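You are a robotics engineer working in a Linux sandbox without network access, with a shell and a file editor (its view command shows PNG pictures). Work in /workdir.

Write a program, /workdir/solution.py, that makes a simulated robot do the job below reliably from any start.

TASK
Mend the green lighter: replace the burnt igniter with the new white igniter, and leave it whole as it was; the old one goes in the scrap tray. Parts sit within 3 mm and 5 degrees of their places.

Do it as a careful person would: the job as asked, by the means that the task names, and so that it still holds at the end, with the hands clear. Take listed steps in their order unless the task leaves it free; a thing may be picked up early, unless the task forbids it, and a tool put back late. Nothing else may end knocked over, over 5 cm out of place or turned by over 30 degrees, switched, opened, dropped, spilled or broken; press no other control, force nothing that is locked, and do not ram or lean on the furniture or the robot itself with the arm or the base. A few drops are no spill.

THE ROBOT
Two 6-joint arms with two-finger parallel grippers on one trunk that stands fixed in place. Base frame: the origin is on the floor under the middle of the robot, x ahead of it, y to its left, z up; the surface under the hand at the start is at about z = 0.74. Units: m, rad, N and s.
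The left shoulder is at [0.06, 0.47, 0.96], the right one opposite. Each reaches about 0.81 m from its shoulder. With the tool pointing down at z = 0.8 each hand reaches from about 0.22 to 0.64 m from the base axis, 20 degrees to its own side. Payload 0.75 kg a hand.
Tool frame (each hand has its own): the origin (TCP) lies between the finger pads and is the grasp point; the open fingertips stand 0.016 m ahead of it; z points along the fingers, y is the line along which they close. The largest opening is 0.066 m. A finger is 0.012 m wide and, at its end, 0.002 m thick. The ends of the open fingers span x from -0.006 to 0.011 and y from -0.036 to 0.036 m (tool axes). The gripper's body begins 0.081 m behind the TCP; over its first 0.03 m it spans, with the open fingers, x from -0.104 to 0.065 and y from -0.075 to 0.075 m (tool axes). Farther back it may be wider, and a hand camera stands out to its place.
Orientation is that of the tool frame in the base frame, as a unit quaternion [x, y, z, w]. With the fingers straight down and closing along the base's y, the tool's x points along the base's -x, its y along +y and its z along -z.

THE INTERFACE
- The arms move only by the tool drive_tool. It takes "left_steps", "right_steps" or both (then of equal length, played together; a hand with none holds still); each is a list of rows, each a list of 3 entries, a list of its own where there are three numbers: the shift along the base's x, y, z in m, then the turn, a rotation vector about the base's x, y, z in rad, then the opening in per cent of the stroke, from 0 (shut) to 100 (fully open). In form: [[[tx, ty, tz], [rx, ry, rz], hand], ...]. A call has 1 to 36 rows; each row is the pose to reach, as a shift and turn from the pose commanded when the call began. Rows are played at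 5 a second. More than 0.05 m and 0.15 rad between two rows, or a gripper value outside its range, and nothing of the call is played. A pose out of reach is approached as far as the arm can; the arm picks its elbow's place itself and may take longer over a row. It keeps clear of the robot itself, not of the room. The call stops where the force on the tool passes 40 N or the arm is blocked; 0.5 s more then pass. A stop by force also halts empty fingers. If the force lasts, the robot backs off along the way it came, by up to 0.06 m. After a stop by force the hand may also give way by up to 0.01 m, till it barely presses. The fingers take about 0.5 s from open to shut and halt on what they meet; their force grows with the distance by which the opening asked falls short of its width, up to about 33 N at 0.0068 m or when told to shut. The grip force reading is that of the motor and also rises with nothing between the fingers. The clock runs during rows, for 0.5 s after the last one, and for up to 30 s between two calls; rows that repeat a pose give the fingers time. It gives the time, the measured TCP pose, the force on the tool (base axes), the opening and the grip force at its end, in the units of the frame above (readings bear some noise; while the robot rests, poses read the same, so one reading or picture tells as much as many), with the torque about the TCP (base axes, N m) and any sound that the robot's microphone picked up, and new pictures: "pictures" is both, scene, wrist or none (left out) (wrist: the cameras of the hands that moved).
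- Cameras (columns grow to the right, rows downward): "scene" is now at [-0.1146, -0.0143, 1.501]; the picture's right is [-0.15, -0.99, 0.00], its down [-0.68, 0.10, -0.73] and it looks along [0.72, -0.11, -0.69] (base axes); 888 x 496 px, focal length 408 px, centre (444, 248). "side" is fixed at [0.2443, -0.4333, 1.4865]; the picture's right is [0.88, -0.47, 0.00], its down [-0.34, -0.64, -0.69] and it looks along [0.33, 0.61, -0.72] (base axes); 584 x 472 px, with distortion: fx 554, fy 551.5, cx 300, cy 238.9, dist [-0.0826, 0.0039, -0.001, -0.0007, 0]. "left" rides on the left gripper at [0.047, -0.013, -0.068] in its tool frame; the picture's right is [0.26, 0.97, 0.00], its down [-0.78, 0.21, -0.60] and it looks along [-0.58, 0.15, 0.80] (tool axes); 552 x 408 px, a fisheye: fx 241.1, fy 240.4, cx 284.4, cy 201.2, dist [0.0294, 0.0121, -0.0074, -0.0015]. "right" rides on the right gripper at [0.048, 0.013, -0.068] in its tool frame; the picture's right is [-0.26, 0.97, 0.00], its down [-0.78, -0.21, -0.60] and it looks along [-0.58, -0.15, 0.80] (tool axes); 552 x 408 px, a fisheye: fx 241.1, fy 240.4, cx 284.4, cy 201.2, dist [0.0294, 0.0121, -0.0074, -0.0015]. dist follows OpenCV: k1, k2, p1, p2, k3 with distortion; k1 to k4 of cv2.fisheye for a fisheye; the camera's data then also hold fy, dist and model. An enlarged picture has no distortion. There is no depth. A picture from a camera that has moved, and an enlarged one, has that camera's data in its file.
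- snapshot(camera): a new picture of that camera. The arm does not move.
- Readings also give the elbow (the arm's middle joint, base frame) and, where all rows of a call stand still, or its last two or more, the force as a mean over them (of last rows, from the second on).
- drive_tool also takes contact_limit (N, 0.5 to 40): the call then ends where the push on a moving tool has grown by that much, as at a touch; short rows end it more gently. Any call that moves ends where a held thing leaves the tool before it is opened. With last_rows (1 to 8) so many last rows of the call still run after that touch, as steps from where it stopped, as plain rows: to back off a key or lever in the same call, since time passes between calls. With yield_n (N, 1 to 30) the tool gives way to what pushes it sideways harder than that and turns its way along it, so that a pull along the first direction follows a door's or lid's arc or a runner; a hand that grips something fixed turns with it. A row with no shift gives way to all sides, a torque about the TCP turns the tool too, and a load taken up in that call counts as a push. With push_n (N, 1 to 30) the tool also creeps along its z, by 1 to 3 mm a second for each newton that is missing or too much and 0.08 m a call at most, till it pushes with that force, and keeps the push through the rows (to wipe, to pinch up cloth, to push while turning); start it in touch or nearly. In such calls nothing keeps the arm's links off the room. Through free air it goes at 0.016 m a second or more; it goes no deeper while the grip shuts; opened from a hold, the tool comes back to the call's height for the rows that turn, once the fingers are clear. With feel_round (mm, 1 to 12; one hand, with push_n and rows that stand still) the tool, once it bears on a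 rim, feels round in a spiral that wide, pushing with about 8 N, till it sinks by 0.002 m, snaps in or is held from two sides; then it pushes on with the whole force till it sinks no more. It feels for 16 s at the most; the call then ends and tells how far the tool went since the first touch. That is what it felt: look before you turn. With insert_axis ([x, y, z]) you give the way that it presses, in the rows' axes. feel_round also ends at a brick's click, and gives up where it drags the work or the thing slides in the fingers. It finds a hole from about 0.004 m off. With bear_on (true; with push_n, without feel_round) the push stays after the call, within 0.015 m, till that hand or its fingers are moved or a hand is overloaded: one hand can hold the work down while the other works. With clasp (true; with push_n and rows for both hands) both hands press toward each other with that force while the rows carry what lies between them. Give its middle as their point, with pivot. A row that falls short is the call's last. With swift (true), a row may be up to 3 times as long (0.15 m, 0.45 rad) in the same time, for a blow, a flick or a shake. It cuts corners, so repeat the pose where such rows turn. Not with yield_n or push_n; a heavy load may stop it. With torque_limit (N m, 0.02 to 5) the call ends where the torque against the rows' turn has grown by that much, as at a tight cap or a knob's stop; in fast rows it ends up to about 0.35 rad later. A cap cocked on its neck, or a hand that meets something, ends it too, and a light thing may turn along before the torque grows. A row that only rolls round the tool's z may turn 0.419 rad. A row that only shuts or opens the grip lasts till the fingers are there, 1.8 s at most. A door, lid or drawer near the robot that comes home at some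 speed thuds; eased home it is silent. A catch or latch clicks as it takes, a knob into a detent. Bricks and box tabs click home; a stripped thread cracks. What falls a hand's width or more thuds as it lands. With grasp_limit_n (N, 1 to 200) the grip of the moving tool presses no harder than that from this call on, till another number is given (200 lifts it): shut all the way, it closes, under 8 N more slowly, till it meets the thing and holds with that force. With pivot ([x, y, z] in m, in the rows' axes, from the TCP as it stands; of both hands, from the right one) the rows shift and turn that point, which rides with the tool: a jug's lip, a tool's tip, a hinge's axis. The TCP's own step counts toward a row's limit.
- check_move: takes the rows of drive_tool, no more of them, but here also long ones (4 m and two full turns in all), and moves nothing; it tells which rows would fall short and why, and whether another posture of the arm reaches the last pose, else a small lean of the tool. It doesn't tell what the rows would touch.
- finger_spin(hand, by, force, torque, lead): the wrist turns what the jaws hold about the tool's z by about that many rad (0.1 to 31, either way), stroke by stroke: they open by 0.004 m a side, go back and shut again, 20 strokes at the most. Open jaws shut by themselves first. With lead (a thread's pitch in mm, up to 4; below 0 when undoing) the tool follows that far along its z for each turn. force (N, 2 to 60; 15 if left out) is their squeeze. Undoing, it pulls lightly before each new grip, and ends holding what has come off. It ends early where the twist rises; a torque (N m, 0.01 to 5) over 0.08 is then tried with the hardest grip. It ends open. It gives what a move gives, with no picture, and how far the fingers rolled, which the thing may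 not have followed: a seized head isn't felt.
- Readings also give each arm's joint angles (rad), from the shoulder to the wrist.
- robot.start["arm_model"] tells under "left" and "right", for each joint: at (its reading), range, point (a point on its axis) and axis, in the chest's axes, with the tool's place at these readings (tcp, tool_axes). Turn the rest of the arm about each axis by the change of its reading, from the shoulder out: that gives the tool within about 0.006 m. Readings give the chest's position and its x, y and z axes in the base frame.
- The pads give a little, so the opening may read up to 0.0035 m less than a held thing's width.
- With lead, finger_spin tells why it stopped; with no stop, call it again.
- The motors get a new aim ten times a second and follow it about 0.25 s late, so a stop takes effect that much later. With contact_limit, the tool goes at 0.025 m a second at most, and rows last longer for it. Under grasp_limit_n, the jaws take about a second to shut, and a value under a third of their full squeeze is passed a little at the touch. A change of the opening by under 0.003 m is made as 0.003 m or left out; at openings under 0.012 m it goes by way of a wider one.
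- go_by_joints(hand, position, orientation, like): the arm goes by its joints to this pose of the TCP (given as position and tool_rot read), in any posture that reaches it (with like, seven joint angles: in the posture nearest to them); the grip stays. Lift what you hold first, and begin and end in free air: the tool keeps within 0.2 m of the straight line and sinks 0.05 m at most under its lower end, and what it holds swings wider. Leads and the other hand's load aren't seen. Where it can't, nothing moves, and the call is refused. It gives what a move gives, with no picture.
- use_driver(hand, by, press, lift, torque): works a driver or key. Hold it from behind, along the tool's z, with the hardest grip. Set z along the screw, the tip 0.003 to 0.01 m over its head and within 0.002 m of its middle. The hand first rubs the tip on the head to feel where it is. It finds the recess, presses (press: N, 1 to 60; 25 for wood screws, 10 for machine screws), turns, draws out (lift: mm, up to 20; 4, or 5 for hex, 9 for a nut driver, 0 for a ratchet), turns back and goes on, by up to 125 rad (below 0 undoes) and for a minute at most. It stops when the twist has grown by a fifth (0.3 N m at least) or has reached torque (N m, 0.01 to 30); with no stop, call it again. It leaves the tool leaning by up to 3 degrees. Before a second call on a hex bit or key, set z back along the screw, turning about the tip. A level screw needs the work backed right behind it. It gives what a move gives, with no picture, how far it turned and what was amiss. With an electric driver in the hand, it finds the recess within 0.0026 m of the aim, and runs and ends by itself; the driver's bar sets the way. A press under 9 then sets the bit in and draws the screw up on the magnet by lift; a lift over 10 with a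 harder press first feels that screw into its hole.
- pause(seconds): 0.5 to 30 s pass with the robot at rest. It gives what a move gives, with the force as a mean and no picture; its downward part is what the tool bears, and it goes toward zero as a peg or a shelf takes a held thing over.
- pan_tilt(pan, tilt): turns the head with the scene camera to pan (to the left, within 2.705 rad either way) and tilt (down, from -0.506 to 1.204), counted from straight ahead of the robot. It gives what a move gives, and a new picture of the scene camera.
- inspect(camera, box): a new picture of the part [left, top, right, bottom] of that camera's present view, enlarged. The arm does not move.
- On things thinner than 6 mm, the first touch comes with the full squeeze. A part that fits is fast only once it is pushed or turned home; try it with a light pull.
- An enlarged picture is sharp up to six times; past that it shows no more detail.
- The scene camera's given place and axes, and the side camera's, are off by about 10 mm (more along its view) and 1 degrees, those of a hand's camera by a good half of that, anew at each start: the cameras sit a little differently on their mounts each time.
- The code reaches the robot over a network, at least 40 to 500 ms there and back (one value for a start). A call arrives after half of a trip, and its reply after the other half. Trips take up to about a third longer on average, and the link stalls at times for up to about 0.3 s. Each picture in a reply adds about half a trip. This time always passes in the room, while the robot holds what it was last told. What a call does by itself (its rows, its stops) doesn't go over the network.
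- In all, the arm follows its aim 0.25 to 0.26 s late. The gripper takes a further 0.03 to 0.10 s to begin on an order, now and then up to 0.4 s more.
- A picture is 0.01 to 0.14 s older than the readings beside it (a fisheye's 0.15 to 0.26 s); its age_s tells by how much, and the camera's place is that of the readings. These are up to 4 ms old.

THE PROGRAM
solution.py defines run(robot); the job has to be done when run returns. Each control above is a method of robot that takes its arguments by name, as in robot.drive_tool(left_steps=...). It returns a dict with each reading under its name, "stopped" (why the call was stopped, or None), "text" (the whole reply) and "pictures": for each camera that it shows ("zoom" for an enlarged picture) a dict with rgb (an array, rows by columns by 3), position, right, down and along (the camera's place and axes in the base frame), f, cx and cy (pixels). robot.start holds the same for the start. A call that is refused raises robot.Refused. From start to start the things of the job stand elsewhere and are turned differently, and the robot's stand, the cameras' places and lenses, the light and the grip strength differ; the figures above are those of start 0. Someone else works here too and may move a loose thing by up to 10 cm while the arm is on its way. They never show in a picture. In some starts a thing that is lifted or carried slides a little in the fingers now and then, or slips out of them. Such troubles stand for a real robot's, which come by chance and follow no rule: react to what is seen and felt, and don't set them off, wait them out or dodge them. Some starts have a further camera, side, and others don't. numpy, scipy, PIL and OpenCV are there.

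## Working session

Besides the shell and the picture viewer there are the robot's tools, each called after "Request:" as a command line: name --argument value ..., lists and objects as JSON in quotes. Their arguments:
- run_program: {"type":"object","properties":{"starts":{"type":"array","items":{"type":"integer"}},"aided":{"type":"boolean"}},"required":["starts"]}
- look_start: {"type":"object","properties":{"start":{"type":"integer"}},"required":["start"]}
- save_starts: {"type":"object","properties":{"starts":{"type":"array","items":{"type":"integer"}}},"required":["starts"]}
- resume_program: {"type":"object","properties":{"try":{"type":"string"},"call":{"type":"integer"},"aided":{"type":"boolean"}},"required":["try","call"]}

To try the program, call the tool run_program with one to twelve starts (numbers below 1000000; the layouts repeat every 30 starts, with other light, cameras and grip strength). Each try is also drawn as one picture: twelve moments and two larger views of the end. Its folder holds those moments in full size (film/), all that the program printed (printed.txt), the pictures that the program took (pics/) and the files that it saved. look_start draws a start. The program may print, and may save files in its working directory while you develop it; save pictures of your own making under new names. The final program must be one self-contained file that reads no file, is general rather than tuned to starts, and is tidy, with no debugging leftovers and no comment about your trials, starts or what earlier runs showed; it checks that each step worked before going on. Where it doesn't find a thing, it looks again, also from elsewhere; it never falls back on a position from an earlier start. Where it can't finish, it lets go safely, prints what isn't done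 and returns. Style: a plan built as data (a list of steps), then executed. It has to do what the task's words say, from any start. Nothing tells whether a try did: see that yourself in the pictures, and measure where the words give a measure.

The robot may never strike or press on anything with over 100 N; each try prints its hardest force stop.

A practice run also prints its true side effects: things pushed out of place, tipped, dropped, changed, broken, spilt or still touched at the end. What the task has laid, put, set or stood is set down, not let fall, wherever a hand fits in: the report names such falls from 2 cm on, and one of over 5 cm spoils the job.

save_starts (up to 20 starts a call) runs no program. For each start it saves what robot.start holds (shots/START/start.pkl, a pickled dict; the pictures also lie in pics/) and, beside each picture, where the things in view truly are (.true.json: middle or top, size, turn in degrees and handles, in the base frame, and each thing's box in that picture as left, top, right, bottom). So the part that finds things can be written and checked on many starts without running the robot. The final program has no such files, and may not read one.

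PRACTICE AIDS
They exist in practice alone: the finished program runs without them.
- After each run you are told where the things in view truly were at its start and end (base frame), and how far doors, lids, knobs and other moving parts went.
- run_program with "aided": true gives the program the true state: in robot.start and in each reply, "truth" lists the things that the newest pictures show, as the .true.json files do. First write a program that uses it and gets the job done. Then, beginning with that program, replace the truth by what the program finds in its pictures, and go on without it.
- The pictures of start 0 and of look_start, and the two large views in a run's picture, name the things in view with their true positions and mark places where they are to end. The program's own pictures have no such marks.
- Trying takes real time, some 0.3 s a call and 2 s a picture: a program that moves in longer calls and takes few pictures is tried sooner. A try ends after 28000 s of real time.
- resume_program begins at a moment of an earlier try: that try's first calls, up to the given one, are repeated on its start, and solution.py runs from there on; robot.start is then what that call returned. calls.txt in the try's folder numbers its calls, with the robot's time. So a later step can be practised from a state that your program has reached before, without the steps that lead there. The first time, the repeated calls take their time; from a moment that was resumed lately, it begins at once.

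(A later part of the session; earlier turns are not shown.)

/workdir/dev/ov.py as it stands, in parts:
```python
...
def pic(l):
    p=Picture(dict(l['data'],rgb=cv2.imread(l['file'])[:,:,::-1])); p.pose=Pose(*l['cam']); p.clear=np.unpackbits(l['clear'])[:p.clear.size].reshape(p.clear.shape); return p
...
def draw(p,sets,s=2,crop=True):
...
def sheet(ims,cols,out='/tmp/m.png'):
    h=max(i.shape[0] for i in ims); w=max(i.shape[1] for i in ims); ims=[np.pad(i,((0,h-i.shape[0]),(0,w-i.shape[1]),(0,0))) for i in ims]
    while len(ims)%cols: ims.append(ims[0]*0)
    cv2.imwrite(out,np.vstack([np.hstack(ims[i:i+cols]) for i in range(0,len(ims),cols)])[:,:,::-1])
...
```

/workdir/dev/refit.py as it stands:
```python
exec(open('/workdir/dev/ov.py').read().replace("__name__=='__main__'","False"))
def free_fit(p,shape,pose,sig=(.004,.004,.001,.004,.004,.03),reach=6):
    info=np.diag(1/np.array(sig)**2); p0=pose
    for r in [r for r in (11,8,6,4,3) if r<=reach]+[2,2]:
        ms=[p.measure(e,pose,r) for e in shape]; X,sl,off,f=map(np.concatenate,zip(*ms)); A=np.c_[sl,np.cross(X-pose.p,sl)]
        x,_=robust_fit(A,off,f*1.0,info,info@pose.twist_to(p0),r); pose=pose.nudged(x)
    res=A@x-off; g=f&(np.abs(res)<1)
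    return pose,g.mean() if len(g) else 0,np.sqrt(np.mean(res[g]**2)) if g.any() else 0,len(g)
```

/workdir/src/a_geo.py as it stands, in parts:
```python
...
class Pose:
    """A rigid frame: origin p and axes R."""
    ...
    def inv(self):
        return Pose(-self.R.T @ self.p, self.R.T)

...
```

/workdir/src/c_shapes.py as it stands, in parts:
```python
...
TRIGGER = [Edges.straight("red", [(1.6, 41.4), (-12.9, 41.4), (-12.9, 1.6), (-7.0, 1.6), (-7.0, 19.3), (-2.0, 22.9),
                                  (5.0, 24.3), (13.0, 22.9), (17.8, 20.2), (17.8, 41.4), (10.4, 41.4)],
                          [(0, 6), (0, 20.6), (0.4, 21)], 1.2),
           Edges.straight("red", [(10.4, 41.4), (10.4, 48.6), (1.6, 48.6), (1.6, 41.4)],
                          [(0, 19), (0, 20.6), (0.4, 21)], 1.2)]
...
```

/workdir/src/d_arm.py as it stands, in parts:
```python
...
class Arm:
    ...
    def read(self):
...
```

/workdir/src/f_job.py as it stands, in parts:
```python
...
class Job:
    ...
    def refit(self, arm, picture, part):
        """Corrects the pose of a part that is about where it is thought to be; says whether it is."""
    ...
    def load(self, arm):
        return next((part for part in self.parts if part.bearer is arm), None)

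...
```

View /tmp/m.png

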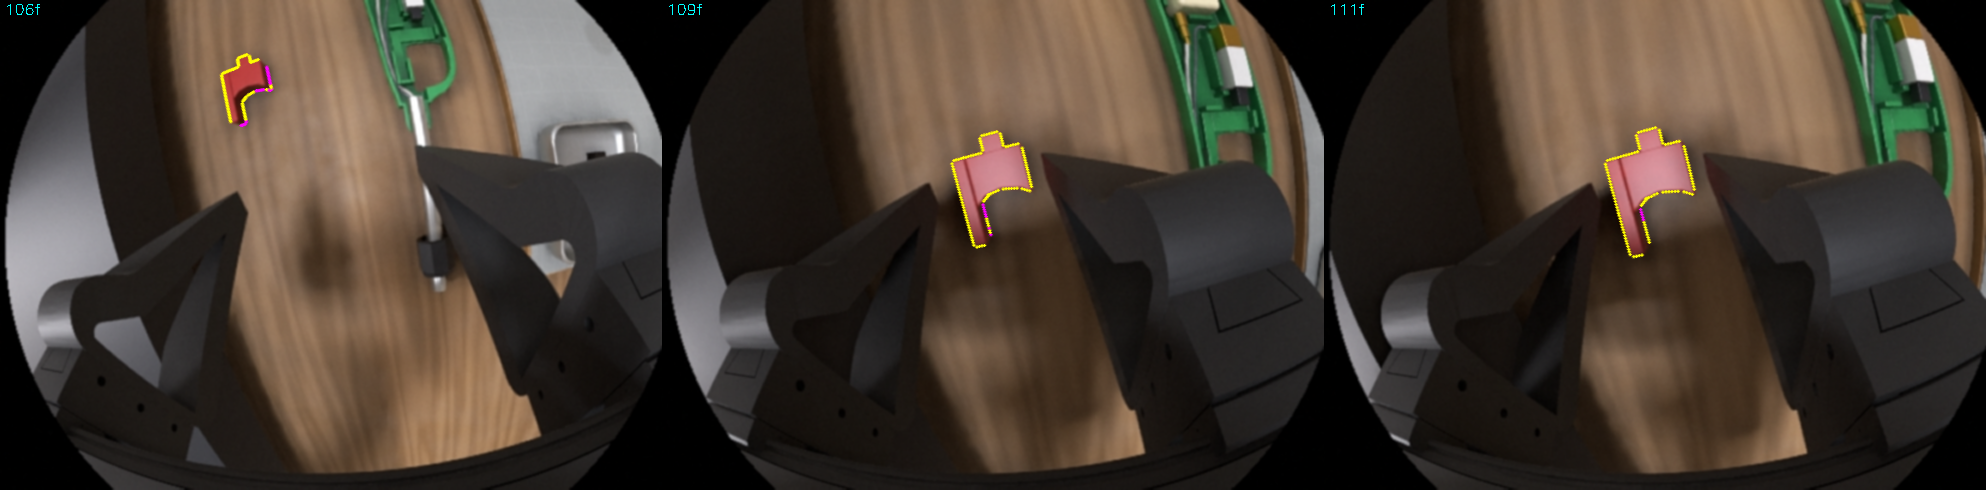

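```bash
cd /workdir; grep -E "#21[4-6] |#22[7-8] " runs/041_start0/log.txt | cut -c1-170; sed -n '215,217p' runs/041_start0/calls.txt | cut -c1-400; sed -n '/=== 8/,$p' runs/041_start1/log.txt | grep -v "board r" | awk 'NR>12 && NR<=46' | cut -c1-150 | sed 's/ e\[[^]]*\]//; s/tipd\[[^]]*\]//' | grep -E "fit|#23[3-9]|#24"; python3 - <<'E'
exec(open('dev/refit.py').read())
for run in ('041_start0','041_start1'):
    L=load(run)
    for i,l in enumerate(L):
        if l['part']=='lighter' and l['hand']=='right' and l['shape'][0][1][...,2].max()<0.02 and i<75:
            p=pic(l); P=Pose(*l['pose']); q,s,rms,n=free_fit(p,TRIGGER,P,sig=(.002,.002,.0002,.002,.002,.03),reach=4)
            if s>0.6: d=P.inv()@q; print(run,i,'%.2f %d'%(s,n),np.round(d.p*1e3,1),np.round(np.degrees(d.yaw),1))
L=load('041_start1')
print([(i,l['part']) for i,l in enumerate(L) if l['n'] in (261,276)])
ims=[]
for i in (58,134,140):
    l=L[i]; ims.append(draw(pic(l),[(TRIGGER,Pose(*l['pose']))],4))
sheet(ims,3)
E
```

```text
  #214 t264 R n2 tip[242.4 -9.8 763.3] F[0 0 5] w40.9  e[-6 27 -5 114 -22 -120] miss [0.6 -1.3 -0.2 -0.4 -0.0 -0.0] 
  #215 t265 R n2 tip[242.8 -9.6 762.1] F[1 2 2] w40.9  e[-6 47 -5 145 -38 -151] miss [0.9 -1.0 7.7 -0.3 -0.1 0.0] 
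  #216 t266 R n2 tip[242.9 -9.5 761.8] F[1 0 3] w40.9  e[-6 76 -6 195 -59 -200] miss [1.0 -0.9 11.3 -0.3 -0.2 -0.0] 
  #227 t273 R n2 tip[240.4 -11.5 759.3] F[3 3 1] w40.9  e[-9 175 -18 283 -101 -287] miss [-1.5 -2.7 4.8 -0.2 -0.2 0.1] 
  #228 t274 R n2 tip[240.4 -11.7 759.1] F[2 3 1] w40.9  e[-15 203 -35 312 -111 -315] miss [-1.6 -2.9 8.6 -0.2 -0.2 0.1] 
215 264.8 s drive_tool
216 265.6 s drive_tool
217 265.7 s snapshot
    fit[114] #224 R trigger r4 ok 0.92 n115 chi1 d[1.0 -2.1 -0.7 -0.1 -0.0 1.5]  [304.0 -33.0 734.0][-0.0 0.0 1.5]
    fit[115] #226 R trigger r4 ok 0.89 n111 chi3 d[-1.3 0.5 1.4 0.1 -0.0 0.2]  [303.5 -32.9 734.0][0.0 0.0 1.8]
    fit[117] #228 R trigger r4 ok 0.90 n113 chi1 d[0.6 0.5 0.2 0.0 0.0 -0.0]  [304.7 -32.3 734.0][0.0 0.0 1.6]
    fit[119] #232 R trigger r4 ok 0.86 n108 chi1 d[0.1 -0.2 -0.6 -0.0 -0.0 0.1]  [304.7 -32.4 734.0][0.0 -0.0 1.7]
  #233 t342 R n5 tip[306.9 -0.5 751.6] F[-2 -3 5] w29.7 
    fit[121] #234 R trigger(held) r4 ok 0.79 n77 chi2 d[0.7 0.8 -0.3 0.9 -0.1 -0.1]  [305.4 -31.6 733.7][0.9 -0.1 1.6]
  #235 t343 R n2 tip[307.0 0.3 755.5] F[0 0 -7] w29.7  miss [0.0 0.8 -0.1 -0.0 0.0 0.1] touch
  #236 t345 R n2 tip[308.4 -0.3 763.2] F[6 8 -6] w29.7  miss [1.4 0.3 -0.4 0.1 -0.3 -0.2] touch
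  #237 t346 R n3 tip[307.4 1.7 796.8] F[0 -1 -6] w29.7  miss [0.5 2.2 -0.1 0.3 0.1 0.2] 
  #238 t348 R n5 tip[367.8 -12.2 841.1] F[-7 -7 1] w29.7  miss [-1.2 1.8 -1.4 0.7 0.3 0.6] 
    fit[124] #239 R lighter r4 ok 1.00 n132 chi2 d[-3.3 0.6 -0.2 -0.0 0.0 -1.7]  [366.4 -42.8 740.0][-0.0 0.0 -2.8]
  #240 t351 R n3 tip[369.5 -13.3 797.8] F[2 1 4] w29.7  miss [-0.9 -1.6 1.4 -0.4 0.0 -0.1] 
    fit[125] #241 R trigger(held) r4 ok 0.74 n72 chi1 d[0.1 -0.1 -0.2 -0.5 -0.3 -0.1]  [365.6 -44.6 780.4][-0.9 -0.3 -3.0]
    fit[126] #241 R lighter r4 ok 1.00 n112 chi0 d[0.0 -0.3 -0.1 0.0 0.0 -0.0]  [366.4 -43.0 740.0][-0.0 0.0 -2.9]
  #242 t353 R n2 tip[370.4 -13.0 773.7] F[1 2 4] w29.7  miss [0.2 -1.0 -0.2 -0.0 0.1 -0.2] 
    fit[128] #243 R trigger(held) r4 ok 0.77 n75 chi1 d[-0.0 -0.0 -0.4 -0.1 -0.1 -0.1]  [366.2 -44.1 755.4][-0.2 0.1 -3.1]
    fit[129] #243 R lighter r4 ok 0.99 n105 chi1 d[0.3 -0.2 -0.5 -0.0 0.0 -0.1]  [366.4 -43.0 740.0][-0.0 -0.0 -3.0]
  #244 t354 R n2 tip[369.8 -13.0 766.5] F[1 1 2] w29.7  miss [-0.4 -1.0 -0.8 -0.1 0.1 -0.2] 
  #245 t356 R n2 tip[371.0 -11.8 774.4] F[-1 -2 -6] w29.7  miss [0.9 0.3 0.1 -0.1 -0.0 -0.1] 
  #246 t357 R n2 tip[370.4 -13.3 766.4] F[2 2 3] w29.7  miss [0.3 -1.2 -0.8 -0.0 -0.2 -0.1] 
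  #247 t358 R n2 tip[370.2 -11.5 774.3] F[1 2 -6] w29.7  miss [0.1 0.6 -0.0 -0.0 0.2 0.0] 
  #248 t360 R n2 tip[368.6 -13.4 766.6] F[3 3 4] w29.7  miss [-1.5 -1.3 -0.7 0.1 -0.0 -0.2] 
  #249 t361 R n2 tip[371.2 -12.2 774.0] F[-1 -1 -6] w29.7  miss [1.1 -0.2 -0.3 0.1 -0.1 -0.1] 
041_start0 54 0.89 125 [0.5 0.1 0. ] 0.2
041_start0 55 0.87 125 [0.4 0.1 0. ] 0.2
041_start0 57 0.83 125 [0.4 0.2 0. ] 0.1
041_start0 59 0.87 125 [0.  0.4 0.1] -0.3
041_start1 54 0.88 125 [0.1 0.1 0. ] 0.1
041_start1 55 0.86 125 [0.1 0.2 0.1] 0.1
041_start1 57 0.82 125 [0.1 0.3 0.1] 0.0
041_start1 59 0.89 121 [-0.4  0.3  0.1] -0.4
041_start1 61 0.87 125 [-0.3  0.4  0.2] -0.4
[(134, 'trigger'), (135, 'lighter'), (136, 'board'), (140, 'trigger'), (141, 'lighter'), (142, 'board')]
```

View /tmp/m.png

```text
read_image /tmp/m.png failed: ret.returncode=1, ret.stderr=b'convert: the picture is 6624x1632 pixels; each side may be at most 4096\n'
```

```bash
cd /workdir && wc -l src/* dev/* && cat src/a_geo.py src/b_pic.py src/c_shapes.py
```

```text
   121 src/a_geo.py
   167 src/b_pic.py
    66 src/c_shapes.py
   143 src/d_arm.py
   148 src/e_est.py
   501 src/f_job.py
    20 dev/e1.py
    12 dev/e2.py
    12 dev/e3.py
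    16 dev/e4.py
    12 dev/e5.py
    20 dev/e6.py
    13 dev/e7.py
     8 dev/e8.py
    14 dev/e9.py
    28 dev/f1.py
    16 dev/f10.py
    22 dev/f11.py
    19 dev/f12.py
    11 dev/f13.py
    13 dev/f14.py
    18 dev/f15.py
    15 dev/f16.py
    10 dev/f2.py
    17 dev/f3.py
    14 dev/f4.py
    18 dev/f5.py
    22 dev/f6.py
    11 dev/f7.py
    14 dev/f8.py
    14 dev/f9.py
    90 dev/h.py
    24 dev/kin.py
    51 dev/lib0.py
    71 dev/lib1.py
     3 dev/mk.sh
     1 dev/model0.py
    11 dev/mont.py
    38 dev/ov.py
    25 dev/p1.py
     5 dev/poses.pkl
     2 dev/poses2.pkl
     8 dev/refit.py
    69 dev/shape.py
    11 dev/st.py
     8 dev/sub.py
   103 dev/vis.py
  2055 total
"""Mends the green lighter: collar, cover and trigger off, igniter changed, all put back.

The joints are soft and their readings are off by degrees, so every move is aimed by the hand
cameras: outlines of the parts are fitted to the pictures, and one filter keeps track of the
parts and of the arms' errors. The job itself is the list PLAN at the end.
"""
import copy
from collections import namedtuple

import cv2
import numpy as np
from scipy.interpolate import CubicSpline
from scipy.linalg import block_diag
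from scipy.ndimage import map_coordinates
from scipy.spatial.transform import Rotation

MM = 0.001
UP = np.array([0.0, 0.0, 1.0])
HANDS = ("left", "right")


class Trouble(Exception):
    """Something didn't go as it should."""


# ---------------------------------------------------------------- geometry

def rot(vector):
    return Rotation.from_rotvec(vector).as_matrix()


def rotvec(matrix):
    return Rotation.from_matrix(matrix).as_rotvec()


def unit(v):
    return v / (np.linalg.norm(v, axis=-1, keepdims=True) + 1e-12)


class Pose:
    """A rigid frame: origin p and axes R."""

    def __init__(self, p=(0, 0, 0), R=None):
        self.p = np.array(p, float)
        self.R = np.eye(3) if R is None else np.array(R, float)

    @staticmethod
    def flat(x, y, z, yaw):
        return Pose((x, y, z), rot(UP * yaw))

    def __matmul__(self, other):
        return Pose(self.p + self.R @ other.p, self.R @ other.R)

    def __call__(self, points):
        return np.asarray(points, float) @ self.R.T + self.p

    def inv(self):
        return Pose(-self.R.T @ self.p, self.R.T)

    def shifted(self, shift):
        return Pose(self.p + shift, self.R)

    def nudged(self, twist):
        return Pose(self.p + twist[:3], rot(twist[3:]) @ self.R)

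    def twist_to(self, other):
        return np.r_[other.p - self.p, rotvec(other.R @ self.R.T)]

    def raised(self, height):
        return self.shifted(UP * height)

    @property
    def yaw(self):
        return np.arctan2(-self.R[0, 1], self.R[1, 1])

    @property
    def angle(self):
        return np.linalg.norm(rotvec(self.R))


def at(x, y, z, R=None):
    """A pose given in mm."""
    return Pose(np.array([x, y, z]) * MM, R)


def pointing(heading, lean):
    """Tool axes: fingers down, camera on the side of `heading`, fingertips leaning that way; in degrees."""
    return Rotation.from_euler("ZYX", [heading, -lean, 180], degrees=True).as_matrix()


class Chain:
    """Kinematics of one arm, from the robot's own arm model."""
    JOINTS = [0, 1, 3, 4, 5, 6]

    def __init__(self, model, chest):
        self.rest = np.array(model["at"])[self.JOINTS]
        self.range = np.array(model["range"])[self.JOINTS]
        self.points = np.array(model["point"])[self.JOINTS] + chest
        self.axes = unit(np.array(model["axis"])[self.JOINTS])
        axes = Rotation.from_matrix(np.array(model["tool_axes"]).T).as_matrix()
        self.tool = Pose(np.array(model["tcp"]) + chest, axes)

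    def forward(self, q):
        """The TCP's pose and its Jacobian."""
        link, axes, points = Pose(), [], []
        for point, axis, R in zip(self.points, self.axes, rot(self.axes * (q - self.rest)[:, None])):
            axes.append(link.R @ axis)
            points.append(link(point))
            link = link @ Pose(point - R @ point, R)
        tcp = link @ self.tool
        return tcp, np.vstack([np.cross(axes, tcp.p - points).T, np.transpose(axes)])

    def inverse(self, tcp, q):
        for _ in range(50):
            here, J = self.forward(q)
            miss = here.twist_to(tcp)
            if np.abs(miss).max() < 1e-6:
                break
            step = np.linalg.solve(J.T @ J + 1e-6 * np.eye(6), J.T @ miss)
            q = q + step / max(1.0, np.abs(step).max() / 0.3)
        return q


# ---------------------------------------------------------------- pictures

def sample(image, uv):
    return map_coordinates(image, [uv[..., 1], uv[..., 0]], order=1, mode="nearest")


class Edges:
    """Edge points of a thing, in its own frame.

    Each point is a ring of candidates, of which the outermost one makes the outline from a given
    view. Seen from the camera, the picture's `channel` is higher to the left of the direction `along`.
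    Faint edges are used where they show, but aren't missed where they don't.
    """

    def __init__(self, channel, rings, along, faint=False):
        self.channel, self.rings, self.along, self.faint = channel, rings, along, faint

    def fainter(self):
        return Edges(self.channel, self.rings, self.along, True)

    @staticmethod
    def of_wall(channel, line, along, profile):
        """A wall over a line in the plane, with a profile of (inset, height); in mm."""
        inward = along[:, ::-1] * [-1, 1]
        inset, height = np.transpose(profile)
        xy = line[:, None] + inward[:, None] * inset[:, None]
        rings = np.concatenate([xy, np.broadcast_to(height[:, None], xy[..., :1].shape)], -1)
        return Edges(channel, rings * MM, np.c_[along, np.zeros(len(along))])

    @staticmethod
    def curved(channel, knots, profile, step):
        knots = np.array(knots, float)
        length = np.r_[0, np.cumsum(np.linalg.norm(np.diff(knots, axis=0), axis=1))]
        curve, places = CubicSpline(length, knots, bc_type="natural"), np.arange(step / 2, length[-1], step)
        return Edges.of_wall(channel, curve(places), unit(curve(places, 1)), profile)

    @staticmethod
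    def straight(channel, corners, profile, step):
        line, along = [], []
        for a, b in zip(np.array(corners[:-1], float), np.array(corners[1:], float)):
            n = max(2, int(np.linalg.norm(b - a) / step))
            line += [a + (b - a) * (i + 1) / (n + 1) for i in range(n)]
            along += [unit(b - a)] * n
        return Edges.of_wall(channel, np.array(line), np.array(along), profile)

    def outline(self, pose, eye):
        """The outline's points and directions, for a thing at `pose` seen from `eye`."""
        rings, along = pose(self.rings), self.along @ pose.R.T
        sight = unit(rings - eye)
        outward = np.cross(sight.mean(1), along)
        return rings[np.arange(len(rings)), np.einsum("nkc,nc->nk", sight, outward).argmax(1)], along


def points_of(shape):
    return np.vstack([edges.rings.reshape(-1, 3) for edges in shape])


class Picture:
    """One picture with its camera; `pose` may be replaced by a better one."""

    def __init__(self, data):
        axes = np.stack([data["right"], data["down"], data["along"]], 1)
        self.pose = Pose(data["position"], Rotation.from_matrix(axes).as_matrix())
        self.focal = np.array([data["f"], data.get("fy", data["f"])])
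        self.centre = np.array([data["cx"], data["cy"]]) - 0.5
        self.fisheye = data["dist"] if data.get("model") == "fisheye" else None
        self.rgb = cv2.GaussianBlur(np.asarray(data["rgb"], np.float32), (0, 0), 0.7)
        self.clear = np.zeros(self.rgb.shape[:2], np.uint8)
        self.clear[3:-3, 3:-3] = 1
        if self.fisheye is not None:
            v, u = np.indices(self.clear.shape)
            self.clear[np.hypot(u - self.centre[0], v - self.centre[1]) > 1.09 * self.focal[0]] = 0
        r, g, b = self.rgb.transpose(2, 0, 1)
        light, green = r + g + b, (g - 0.6 * r - 0.4 * b) / 6
        self.channels = {
            "green": green,
            "red": -green,
            "brass": (g - b) / (light + 30) / 0.025,
            "cool": (b - r) / (light + 30) / 0.02,
            "grey": -np.ptp(self.rgb, axis=2) / (light + 30) / 0.025,
            "light": light / 25,
            "dark": -light / 25,
        }

    def _stretch(self, angle):
        return 1 + sum(k * angle ** (2 * i + 2) for i, k in enumerate(self.fisheye))

    def project(self, points):
        X = (np.asarray(points) - self.pose.p) @ self.pose.R
        if self.fisheye is None:
            return X[..., :2] / np.maximum(X[..., 2:], 1e-3) * self.focal + self.centre
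        radius = np.hypot(X[..., 0], X[..., 1]) + 1e-12
        angle = np.minimum(np.arctan2(radius, X[..., 2]), 1.5)
        return X[..., :2] * (angle * self._stretch(angle) / radius)[..., None] * self.focal + self.centre

    def without(self, *bodies):
        """The same picture, with what lies behind these bodies (sets of points) marked as hidden."""
        view = copy.copy(self)
        view.clear = self.clear.copy()
        for points in bodies:
            hull = cv2.convexHull(np.round(self.project(points)).astype(np.int32))
            cv2.fillConvexPoly(view.clear, hull, 0)
            cv2.polylines(view.clear, [hull], True, 0, 4)
        return view

    def measure(self, edges, pose, reach):
        """Seeks the edges of a thing at `pose` within `reach` pixels.

        Gives, for each edge point in view: its place, the pixels per metre by which it would move
        across the edge, the pixels by which the picture's edge is off, and whether there is one.
        """
        points, along = edges.outline(pose, self.pose.p)
        uv = self.project(points)
        seen = sample(self.clear, uv) > 0
        points, along, uv = points[seen], along[seen], uv[seen]
        tangent = unit(self.project(points + 1e-4 * along) - uv)
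        normal = tangent[:, ::-1] * [-1, 1]
        slope = np.stack([((self.project(points + 1e-5 * e) - uv) * normal).sum(1) / 1e-5 for e in np.eye(3)], 1)
        steps = np.arange(-reach - 1.5, reach + 1.51, 0.5)
        line = uv[:, None] + steps[:, None] * normal[:, None]
        profile = sum(sample(self.channels[edges.channel], line + k * tangent[:, None]) for k in (-1, 0, 1)) / 3
        fall = (profile[:, :-4] - profile[:, 4:]) * sample(self.clear, line[:, 2:-2])
        n, best = np.arange(len(uv)), fall[:, 1:-1].argmax(1) + 1
        before, peak, after = fall[n, best - 1], fall[n, best], fall[n, best + 1]
        fine = np.clip(0.5 * (before - after) / np.minimum(before - 2 * peak + after, -1e-9), -1, 1)
        return points, slope, steps[best + 2] + 0.5 * fine, (peak > 1) & (peak >= np.maximum(before, after))

    def seek(self, shape, centre, radius):
        """Where a thing lies flat within `radius` of `centre`, turned any way: (score up to 1, pose).

        The picture is redrawn as seen from above, and the outline is slid and turned over it.
        """
        shape = [edges for edges in shape if not edges.faint]
        own = points_of(shape)
        middle = (own.min(0) + own.max(0)) / 2
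        size = np.linalg.norm((own - middle)[:, :2], axis=1).max()
        centre = centre + UP * middle[2]
        cell = max(size / 45, 0.5 * np.linalg.norm(centre - self.pose.p) / self.focal[0], 0.8 * MM)
        half, span = int(1.3 * size / cell) + 2, int(radius / cell)
        steps = np.arange(-half - span, half + span + 1) * cell
        grid = centre + np.stack(np.meshgrid(steps, steps, [0.0], indexing="ij"), -1)[:, :, 0]
        uv = self.project(grid)
        clear = np.float32(cv2.erode(sample(self.clear, uv), np.ones((3, 3))))
        slopes = {}
        for name in {edges.channel for edges in shape}:
            slope = np.stack(np.gradient(cv2.GaussianBlur(sample(self.channels[name], uv), (0, 0), 1.1)), -1)
            slopes[name] = np.float32(slope * clear[..., None] / np.sqrt((slope ** 2).sum(-1, keepdims=True) + 0.36))
        count, best = sum(len(edges.rings) for edges in shape), (-1.0, None)
        for yaw in np.linspace(-np.pi, np.pi, int(3 * size / cell) + 8, endpoint=False):
            pose = Pose.flat(*centre, yaw) @ Pose(-middle)
            needed = np.zeros((2 * half + 1, 2 * half + 1), np.float32)
            stencils = {name: np.zeros((*needed.shape, 2), np.float32) for name in slopes}
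            for edges in shape:
                points, along = edges.outline(pose, self.pose.p)
                sight = points - self.pose.p
                points = self.pose.p + sight * (centre[2] - self.pose.p[2]) / sight[:, 2:]
                i, j = np.clip(np.round((points - centre)[:, :2] / cell).astype(int) + half, 0, 2 * half).T
                np.add.at(stencils[edges.channel], (i, j), along[:, 1::-1] * [-1, 1] / count)
                np.add.at(needed, (i, j), 1 / count)
            score = sum(cv2.matchTemplate(slopes[name], stencils[name], cv2.TM_CCORR) for name in slopes)
            score /= np.maximum(cv2.matchTemplate(clear, needed, cv2.TM_CCORR), 0.7)
            i, j = np.unravel_index(score.argmax(), score.shape)
            if score[i, j] > best[0]:
                best = (score[i, j], pose.shifted([(i - span) * cell, (j - span) * cell, 0]))
        return best


# ---------------------------------------------------------------- the things' shapes
# In mm. The lighter's y points to its tail, its x to the trigger's side, and z is counted from the
# surface that it lies on; the cover and the trigger share its frame when they are in place.

def box(x, y):
    return [(-x, -y), (x, -y), (x, y), (-x, y), (-x, -y)]


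TABLE_Z, BOARD_Z, TRAY_FLOOR = 0.740, 0.751, 4 * MM
SEAM, HEIGHT, BARREL_X = 13.0, 26.0, -6.8
COLLAR_ON, COLLAR_OFF = -30.0, -122.0
OUTLINE = [(2.8, -17.3), (6.1, -14.3), (11.3, -11.4), (16.5, -8.3), (21.5, -3.1), (25.1, 4.2), (26.8, 14.0),
           (27.0, 24.0), (26.3, 34.0), (25.2, 44.0), (22.3, 64.0), (19.4, 84.0), (17.0, 104.0),
           (14.8, 124.0), (12.9, 133.8), (10.3, 140.6), (5.6, 144.7), (-2.0, 146.5), (-8.0, 146.8),
           (-15.0, 146.0), (-21.4, 143.5), (-25.0, 137.2), (-26.5, 128.0), (-26.9, 104.0), (-26.5, 84.0),
           (-25.8, 64.0), (-24.8, 44.0), (-23.5, 24.0), (-21.6, 4.1), (-20.0, -5.8), (-17.5, -18.3)]
RIM = [(0.08, 20.0), (0.14, 22.0), (0.42, 23.5), (0.95, 24.7), (1.85, 25.5), (3.0, 26.0)]
OCTAGON = [(7, 1), (0, 8), (0, 18), (7, 25)]
ROD = [(5 - 5 * np.cos(a), SEAM + 5 * np.sin(a)) for a in np.linspace(-1.5, 1.5, 21)]

BOARD = [Edges.straight("cool", box(128, 318), [(0, 0)], 5.0)]
TRAY = [Edges.straight("light", box(36, 41), [(0, 5)], 2.0), Edges.straight("dark", box(43, 48), [(0, 21)], 2.0)]
COVER = [Edges.curved("green", OUTLINE, RIM, 2.0)]
SHELL = [Edges.curved("green", OUTLINE, [(0, SEAM - 1), (0, SEAM)], 2.0)]
BARREL = [Edges.straight("cool", [(BARREL_X + 5 * s, y) for y in (-104, -48)[::s]], ROD, 2.0).fainter()
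          for s in (1, -1)]
COLLAR = [Edges.straight("grey", [(12 * s, -10 * s), (12 * s, 10 * s)], OCTAGON, 1.0) for s in (1, -1)] + [
    Edges.straight("grey", [(a * s, 13 * s), (b * s, 13 * s)], [(0, 8), (0, 18)], 0.5)
    for s in (1, -1) for a, b in ((11, 7), (-7, -11))]
TRIGGER = [Edges.straight("red", [(1.6, 41.4), (-12.9, 41.4), (-12.9, 1.6), (-7.0, 1.6), (-7.0, 19.3), (-2.0, 22.9),
                                  (5.0, 24.3), (13.0, 22.9), (17.8, 20.2), (17.8, 41.4), (10.4, 41.4)],
                          [(0, 6), (0, 20.6), (0.4, 21)], 1.2),
           Edges.straight("red", [(10.4, 41.4), (10.4, 48.6), (1.6, 48.6), (1.6, 41.4)],
                          [(0, 19), (0, 20.6), (0.4, 21)], 1.2)]
PLUNGER = Edges.straight("dark", [(-3.6, -12), (-3.6, -20.4), (3.6, -20.4), (3.6, -12)], [(0, 2.6), (0, 9.4)], 0.8)
NEW = [Edges.straight("brass", [(5.7, 8.8), (5.7, 20.5), (-5.7, 20.5), (-5.7, 8.8)], [(0, 0.5), (0, 11.5)], 0.8),
       Edges.straight("brass", [(-5.7, 8.8), (5.7, 8.8)], [(0, 11.7)], 0.8),
       Edges.straight("light", [(-6, 2), (-6, -11), (6, -11), (6, 2)], [(0, 11.6)], 1.0), PLUNGER]
BURNT = [Edges.straight("dark", [(5.9, -11), (5.9, 20.5), (-5.9, 20.5), (-5.9, -11)], [(0, 0.5), (0, 11.5)], 1.0),
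         Edges.straight("dark", [(-5.7, 8.8), (5.7, 8.8)], [(0, 11.7)], 0.8), PLUNGER.fainter()]

# The fingers, in the frame of their tips, and the hand cameras' usual poses in that frame; in m.
TIP, STROKE = at(2.5, 0, 16), 0.066
MOUNT = {"left": Pose((0.0450, -0.0126, -0.0836), rot([-0.5434, -0.4182, 1.2640])),
         "right": Pose((0.0451, 0.0126, -0.0835), rot([-0.4478, -0.5826, 1.7592]))}


def finger_section(width, side, up, bulge=0.0):
    """The four corners of one finger's cross-section, `up` metres from its tip."""
    inner, outer = width / 2 + 0.09 * up, width / 2 + 0.00156 + 0.451 * up + bulge
    front, back = 0.005 + 0.2 * up, -0.005 - 0.328 * up
    return np.array([[front, side * outer, -up], [front, side * inner, -up],
                     [back, side * inner, -up], [back, side * outer, -up]])


def finger_edges(width):
    points, along = [], []
    for side in (-1, 1):
        end, root = finger_section(width, side, 0.0), finger_section(width, side, 0.03)
        for a, b in ((root[0], end[0]), (end[1], end[2]), (end[2], root[2])):
            n = int(np.linalg.norm(b - a) / 0.0012)
            points += [a + (b - a) * (i + 0.5) / n for i in range(1, n - 1)]
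            along += [side * unit(b - a)] * (n - 2)
    return Edges("dark", np.array(points)[:, None], np.array(along))
```

```bash
cd /workdir && cat src/d_arm.py src/e_est.py
```

```text
# ---------------------------------------------------------------- the arms

class Arm:
    """One arm, steered joint by joint.

    Each joint comes to rest off its command by a part due to its load and a part due to friction
    against its last motion. Both are learnt from where the moves end, and added to the next commands.
    """
    COMPLIANCE = np.array([1 / 150, 1 / 200, 1 / 200, 0, 0, 0])
    SHOULDER = np.array([0, 1, 0, 0, 0, 0])
    LEAST_STEP = np.array([0.6, 0.5, 1.5, 1, 1, 1]) / 1000
    SCATTER = np.array([0.9, 1.6, 3, 4, 3.5, 4]) / 1000
    FRICTION = np.array([2.2, 22, 5, 0.5, 0.5, 0.5]) / 1000
    FRICTION_DOUBT = np.array([0.7, 5, 2, 1, 1, 1]) / 1000
    LOAD_DOUBT = np.array([10, 15, 10, 40, 20, 40]) / 1000
    LOAD_DRIFT = np.array([8, 20, 20, 80, 30, 80]) / 1000

    def __init__(self, link, hand):
        self.link, self.hand = link, hand
        self.chain = Chain(link.reply["arm_model"][hand], np.array(link.reply["chest position"]))
        self.error, self.mount = np.zeros(9), MOUNT[hand]
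        self.read()
        self.opening = min(self.width, STROKE)
        self.lag = np.c_[np.zeros(6), self.FRICTION]
        self.restart()

    def read(self):
        reply, hand = self.link.reply, self.hand
        tcp = Pose(reply[hand + "_position"], Rotation.from_quat(reply[hand + "_tool_rot"]).as_matrix())
        q = np.array(reply[hand + "_joint angles"])[Chain.JOINTS]
        here, J = self.chain.forward(q)
        weight = np.array([80, 80, 80, 0.3, 0.3, 0.3])
        self.q = q + np.linalg.solve(J.T * weight @ J + np.eye(6), J.T * weight @ here.twist_to(tcp))
        self.width = reply[hand + "_grip_width"]

    def restart(self):
        """At the start and after a stop, the robot's command is the pose that it reads."""
        self.command = self.q.copy()
        self.doubt = np.c_[self.LOAD_DOUBT, self.FRICTION_DOUBT][..., None] ** 2 * np.eye(2)

    @property
    def pose(self):
        """The best estimate of where the fingertips truly are."""
        return (self.chain.forward(self.q + self.error[:6])[0] @ TIP).shifted(self.error[6:])

    @property
    def fingers(self):
        """The fingers, cut into convex pieces."""
        pose, heights, pieces = self.pose, np.arange(0, 0.085, 0.012), []
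        for side in (-1, 1):
            cuts = [finger_section(self.width, side, up, 0.6 * max(0, up - 0.035)) for up in heights]
            pieces += [pose(np.vstack(pair)) for pair in zip(cuts, cuts[1:])]
        return pieces

    def joints_for(self, pose, near):
        """The readings at which the fingertips have this pose; None if it is out of reach."""
        tcp = pose.shifted(-self.error[6:]) @ TIP.inv()
        q = self.chain.inverse(tcp, near + self.error[:6])
        solved = np.abs(self.chain.forward(q)[0].twist_to(tcp)).max() < 1e-4
        q = q - self.error[:6]
        return q if solved and np.all((self.chain.range[:, 0] + 0.05 < q) & (q < self.chain.range[:, 1] - 0.05)) else None

    def play(self, commands, opening=None, rest=1):
        """Runs through joint commands, and then stands still for `rest` rows."""
        self.opening = self.opening if opening is None else opening
        path = [self.command]
        for q in commands:
            gap = self.chain.forward(path[-1])[0].twist_to(self.chain.forward(q)[0])
            n = int(max(np.linalg.norm(gap[:3]) / 0.04, np.linalg.norm(gap[3:]) / 0.125)) + 1
            path += list(np.linspace(path[-1], q, n + 1)[1:])
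        path = path[1:] + path[-1:] * rest
        for first in range(0, len(path), 36):
            origin, part = self.chain.forward(self.command)[0], path[first:first + 36]
            twists = [origin.twist_to(self.chain.forward(q)[0]).round(4) for q in part]
            rows = [[twist[:3].tolist(), twist[3:].tolist(), 100 * self.opening / STROKE] for twist in twists]
            self.link.call("drive_tool", **{self.hand + "_steps": rows})
            self.command = self.chain.inverse(origin.nudged(twists[-1]), part[-1])

    def move(self, goal, opening=None, free=True):
        """Takes the fingertips to a pose in a straight line; `free` says that nothing is touched on the way."""
        start, q0 = self.pose, self.q
        twist = start.twist_to(goal)
        n = int(max(np.linalg.norm(twist[:3]) / 0.025, np.linalg.norm(twist[3:]) / 0.11)) + 1
        q, lead, heading, commands = q0, self.command - q0, np.zeros(6), []
        for i in range(1, n + 1):
            target = self.joints_for(start.nudged(twist * i / n), q)
            if target is None:
                raise Trouble(f"the {self.hand} hand can't reach there")
            turns = np.abs(target - q) > self.LEAST_STEP
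            heading = np.where(turns, np.sign(target - q), heading)
            lead = np.where(turns, self.lag[:, 0] + self.lag[:, 1] * heading, lead)
            q = np.where(turns, target, q)
            commands.append(q + lead)
        self.play(commands, opening)
        self.doubt[:, 0, 0] += (self.LOAD_DRIFT * np.abs(self.q - q0).max()) ** 2 + (0.2 * self.SCATTER) ** 2
        if free:
            self._learn(heading)

    def _learn(self, heading):
        """One Kalman step for each joint that was moved."""
        terms = np.c_[heading != 0, heading]
        surprise = (self.command - self.q - (self.lag * terms).sum(1)) * terms[:, 0]
        self.doubt[:, 0, 0] += np.maximum(np.abs(surprise) - 4 * self.SCATTER, 0) ** 2
        spread = np.einsum("jab,jb->ja", self.doubt, terms)
        gain = spread / ((spread * terms).sum(1) + self.SCATTER ** 2)[:, None]
        self.lag += gain * surprise[:, None]
        self.doubt -= gain[:, :, None] * spread[:, None]

    def torques(self, force):
        """The offset of the command with which the three big joints push this force."""
        return self.chain.forward(self.q)[1][:3].T @ force * self.COMPLIANCE

    def jaws(self, opening):
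        self.play([self.command], opening, rest=4)


class Link:
    """The robot, with its last readings and the sounds heard."""

    def __init__(self, robot):
        self.robot, self.reply, self.sounds = robot, robot.start, []
        self.arms = [Arm(self, hand) for hand in HANDS]

    def call(self, control, **arguments):
        try:
            reply = getattr(self.robot, control)(**arguments)
        except self.robot.Refused as refusal:
            raise Trouble(f"{control} was refused: {refusal}") from None
        self.sounds += [line for line in reply["text"].splitlines() if line.startswith("heard")]
        if "left_position" in reply:
            self.reply = reply
            for arm in self.arms:
                arm.read()
        if reply["stopped"]:
            for arm in self.arms:
                arm.restart()
            raise Trouble(f"a move was stopped: {reply['stopped']}")
        return reply

    def heard(self, sound):
        return any(sound in line for line in self.sounds)

# ---------------------------------------------------------------- where things are

def robust_fit(A, y, weight, information, pull, scale):
    """Least squares with a prior, giving little weight to residuals beyond `scale`."""
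    x = np.zeros(A.shape[1])
    for s in (scale, scale / 2, scale / 4, scale / 8):
        w = weight / (1 + ((A @ x - y) / max(s, 0.5)) ** 2) ** 2
        total = A.T @ (A * w[:, None]) + information
        x = np.linalg.solve(total, A.T @ (w * y) + pull)
    return x, total


def find_mount(picture, hand, width):
    """The hand camera's pose in the fingertips' frame, from the fingers' outline; None if they aren't found."""
    edges, nominal = finger_edges(width), MOUNT[hand]
    points, picture.pose = edges.rings[::3, 0], nominal
    normal = unit(picture.project(points + 1e-4 * edges.along[::3]) - picture.project(points))[:, ::-1] * [-1, 1]
    light = np.log(cv2.GaussianBlur(picture.rgb.sum(2), (0, 0), 1.2) + 60)
    span = np.arange(-14, 15) * MM
    shifts = np.stack(np.meshgrid(span, span, span[::2]), -1).reshape(-1, 3) @ nominal.R.T
    uv = picture.project(points - shifts[:, None])
    score = np.clip(sample(light, uv + 2 * normal) - sample(light, uv - 2 * normal), -0.4, 0.4).mean(1)
    picture.pose = nominal.shifted(shifts[score.argmax()])
    information = np.diag(1 / np.array([0.02] * 3 + [0.05] * 3) ** 2)
    for reach in (4, 3, 2, 2):
        X, slope, off, found = picture.measure(edges, Pose(), reach)
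        A = -np.c_[slope, np.cross(X - picture.pose.p, slope)]
        x, _ = robust_fit(A, off, found, information, information @ picture.pose.twist_to(nominal), reach)
        picture.pose = picture.pose.nudged(x)
    return picture.pose if np.mean(found & (np.abs(off) < 0.6)) > 0.6 else None


class Part:
    """A thing whose pose is tracked: in the room, or relative to the hand or the part that bears it.

    `foot` is the height of its underside in its own frame, and `seat` its place in the lighter.
    """

    def __init__(self, name, shape, grip=None, foot=0.0, seat=None):
        self.name, self.shape, self.grip, self.foot, self.seat = name, shape, grip, foot * MM, seat
        self.frame, self.bearer = None, None

    @property
    def pose(self):
        return self.bearer.pose @ self.frame if self.bearer else self.frame

    @property
    def held(self):
        return isinstance(self.bearer, Arm)

    @property
    def body(self):
        return self.pose(points_of(self.shape))

    @property
    def middle(self):
        """The middle of its plain outline, in its own frame."""
        points = points_of([edges for edges in self.shape if not edges.faint])
        return (points.min(0) + points.max(0)) / 2

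    def attach(self, bearer, pose):
        self.frame, self.bearer = bearer.pose.inv() @ pose, bearer


class Tracker:
    """One Kalman filter over the errors of the arms' readings and the parts' poses."""
    ARM_ERROR = np.array([0.012, 0.012, 0.015, 0.04, 0.04, 0.04, 0.002, 0.002, 0.002])
    ARM_DRIFT = np.array([0.001, 0.002, 0.002, 0.004, 0.004, 0.004, 0.001, 0.001, 0.001])

    def __init__(self, arms, parts):
        self.arms, self.parts = arms, parts
        self.slots = {arm: slice(9 * i, 9 * i + 9) for i, arm in enumerate(arms)}
        self.slots.update({part: slice(18 + 6 * i, 24 + 6 * i) for i, part in enumerate(parts)})
        self.cov = np.diag(np.r_[self.ARM_ERROR, self.ARM_ERROR, np.full(6 * len(parts), 0.01)] ** 2)
        self.seen_from = {arm: arm.q.copy() for arm in arms}

    def _reset(self, part, spread):
        slot = self.slots[part]
        self.cov[slot], self.cov[:, slot] = 0, 0
        self.cov[slot, slot] = np.diag(np.square(spread))

    def lay(self, part, pose, floor, shift=0.003, turn=0.03):
        """The part lies flat on a floor at this height, within about `shift` and `turn` of the pose."""
        part.frame, part.bearer = Pose.flat(*pose.p[:2], floor - part.foot, pose.yaw), None
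        self._reset(part, [shift, shift, 2e-4, 1e-3, 2e-3, turn])

    def hold(self, part, arm):
        """The part moves with the hand from now on."""
        part.attach(arm, part.pose)
        self._reset(part, [0.001] * 3 + [0.02] * 3)

    def loosen(self, part, shift):
        """The part may have moved by about this much, on its floor or between the pads."""
        free = np.outer(UP, UP) if not part.held else np.outer(part.bearer.pose.R[:, 1], part.bearer.pose.R[:, 1])
        size = np.ptp(points_of(part.shape), axis=0).max()
        slot = self.slots[part]
        self.cov[slot, slot] += block_diag((np.eye(3) - free) * shift ** 2, free * (2 * shift / size) ** 2)

    def _rows(self, points, slope, camera, part):
        """How each measured edge offset depends on the filter's state."""
        A = np.zeros((len(points), len(self.cov)))
        A[:, self.slots[part]] = np.c_[slope, np.cross(points - part.pose.p, slope)]
        for arm, sign in [(camera, -1)] + [(part.bearer, 1)] * part.held:
            tcp, J = arm.chain.forward(arm.q + arm.error[:6])
            A[:, self.slots[arm]] += sign * np.c_[np.c_[slope, np.cross(points - tcp.p, slope)] @ J, slope]
        return A

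    def _apply(self, x):
        for part in self.parts:
            twist = x[self.slots[part]].reshape(2, 3)
            if part.held:
                part.frame = part.frame.nudged((twist @ part.bearer.pose.R).ravel())
            elif part.frame and not part.bearer:
                part.frame = part.frame.nudged(twist.ravel())
        for arm in self.arms:
            arm.error = arm.error + x[self.slots[arm]]

    def fit(self, camera, picture, part, reach, least):
        """Fits the part to a picture of this arm's camera, seeking its edges within `reach` pixels.

        Says whether at least the share `least` of the edges in view was found; if not, nothing is changed.
        """
        for arm in self.arms:
            moved = min(np.abs(arm.q - self.seen_from[arm]).max(), 1.0)
            self.cov[self.slots[arm], self.slots[arm]] += np.diag(self.ARM_DRIFT ** 2) * (0.01 + moved)
            self.seen_from[arm] = arm.q.copy()
        errors, frames = [arm.error for arm in self.arms], [other.frame for other in self.parts]
        information, change = np.linalg.inv(self.cov), np.zeros(len(self.cov))
        for r in [r for r in (48, 34, 24, 16, 11, 8, 6, 4, 3) if r <= reach] + [2, 2]:
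            picture.pose = camera.pose @ camera.mount
            measured = [picture.measure(edges, part.pose, r) for edges in part.shape]
            points, slope, off, found = map(np.concatenate, zip(*measured))
            A = self._rows(points, slope, camera, part)
            x, total = robust_fit(A, off, found * 1.0, information, -information @ change, r)
            self._apply(x)
            change += x
        plain = np.repeat([not edges.faint for edges in part.shape], [len(m[0]) for m in measured])
        good = np.sum(plain & found & (np.abs(A @ x - off) < 1.0))
        self.quality = good / max(1, plain.sum()), good, change @ information @ change
        if good >= max(12, least * plain.sum()):
            self.cov = np.linalg.inv(total)
            return True
        for arm, error in zip(self.arms, errors):
            arm.error = error
        for other, frame in zip(self.parts, frames):
            other.frame = frame
        return False
```

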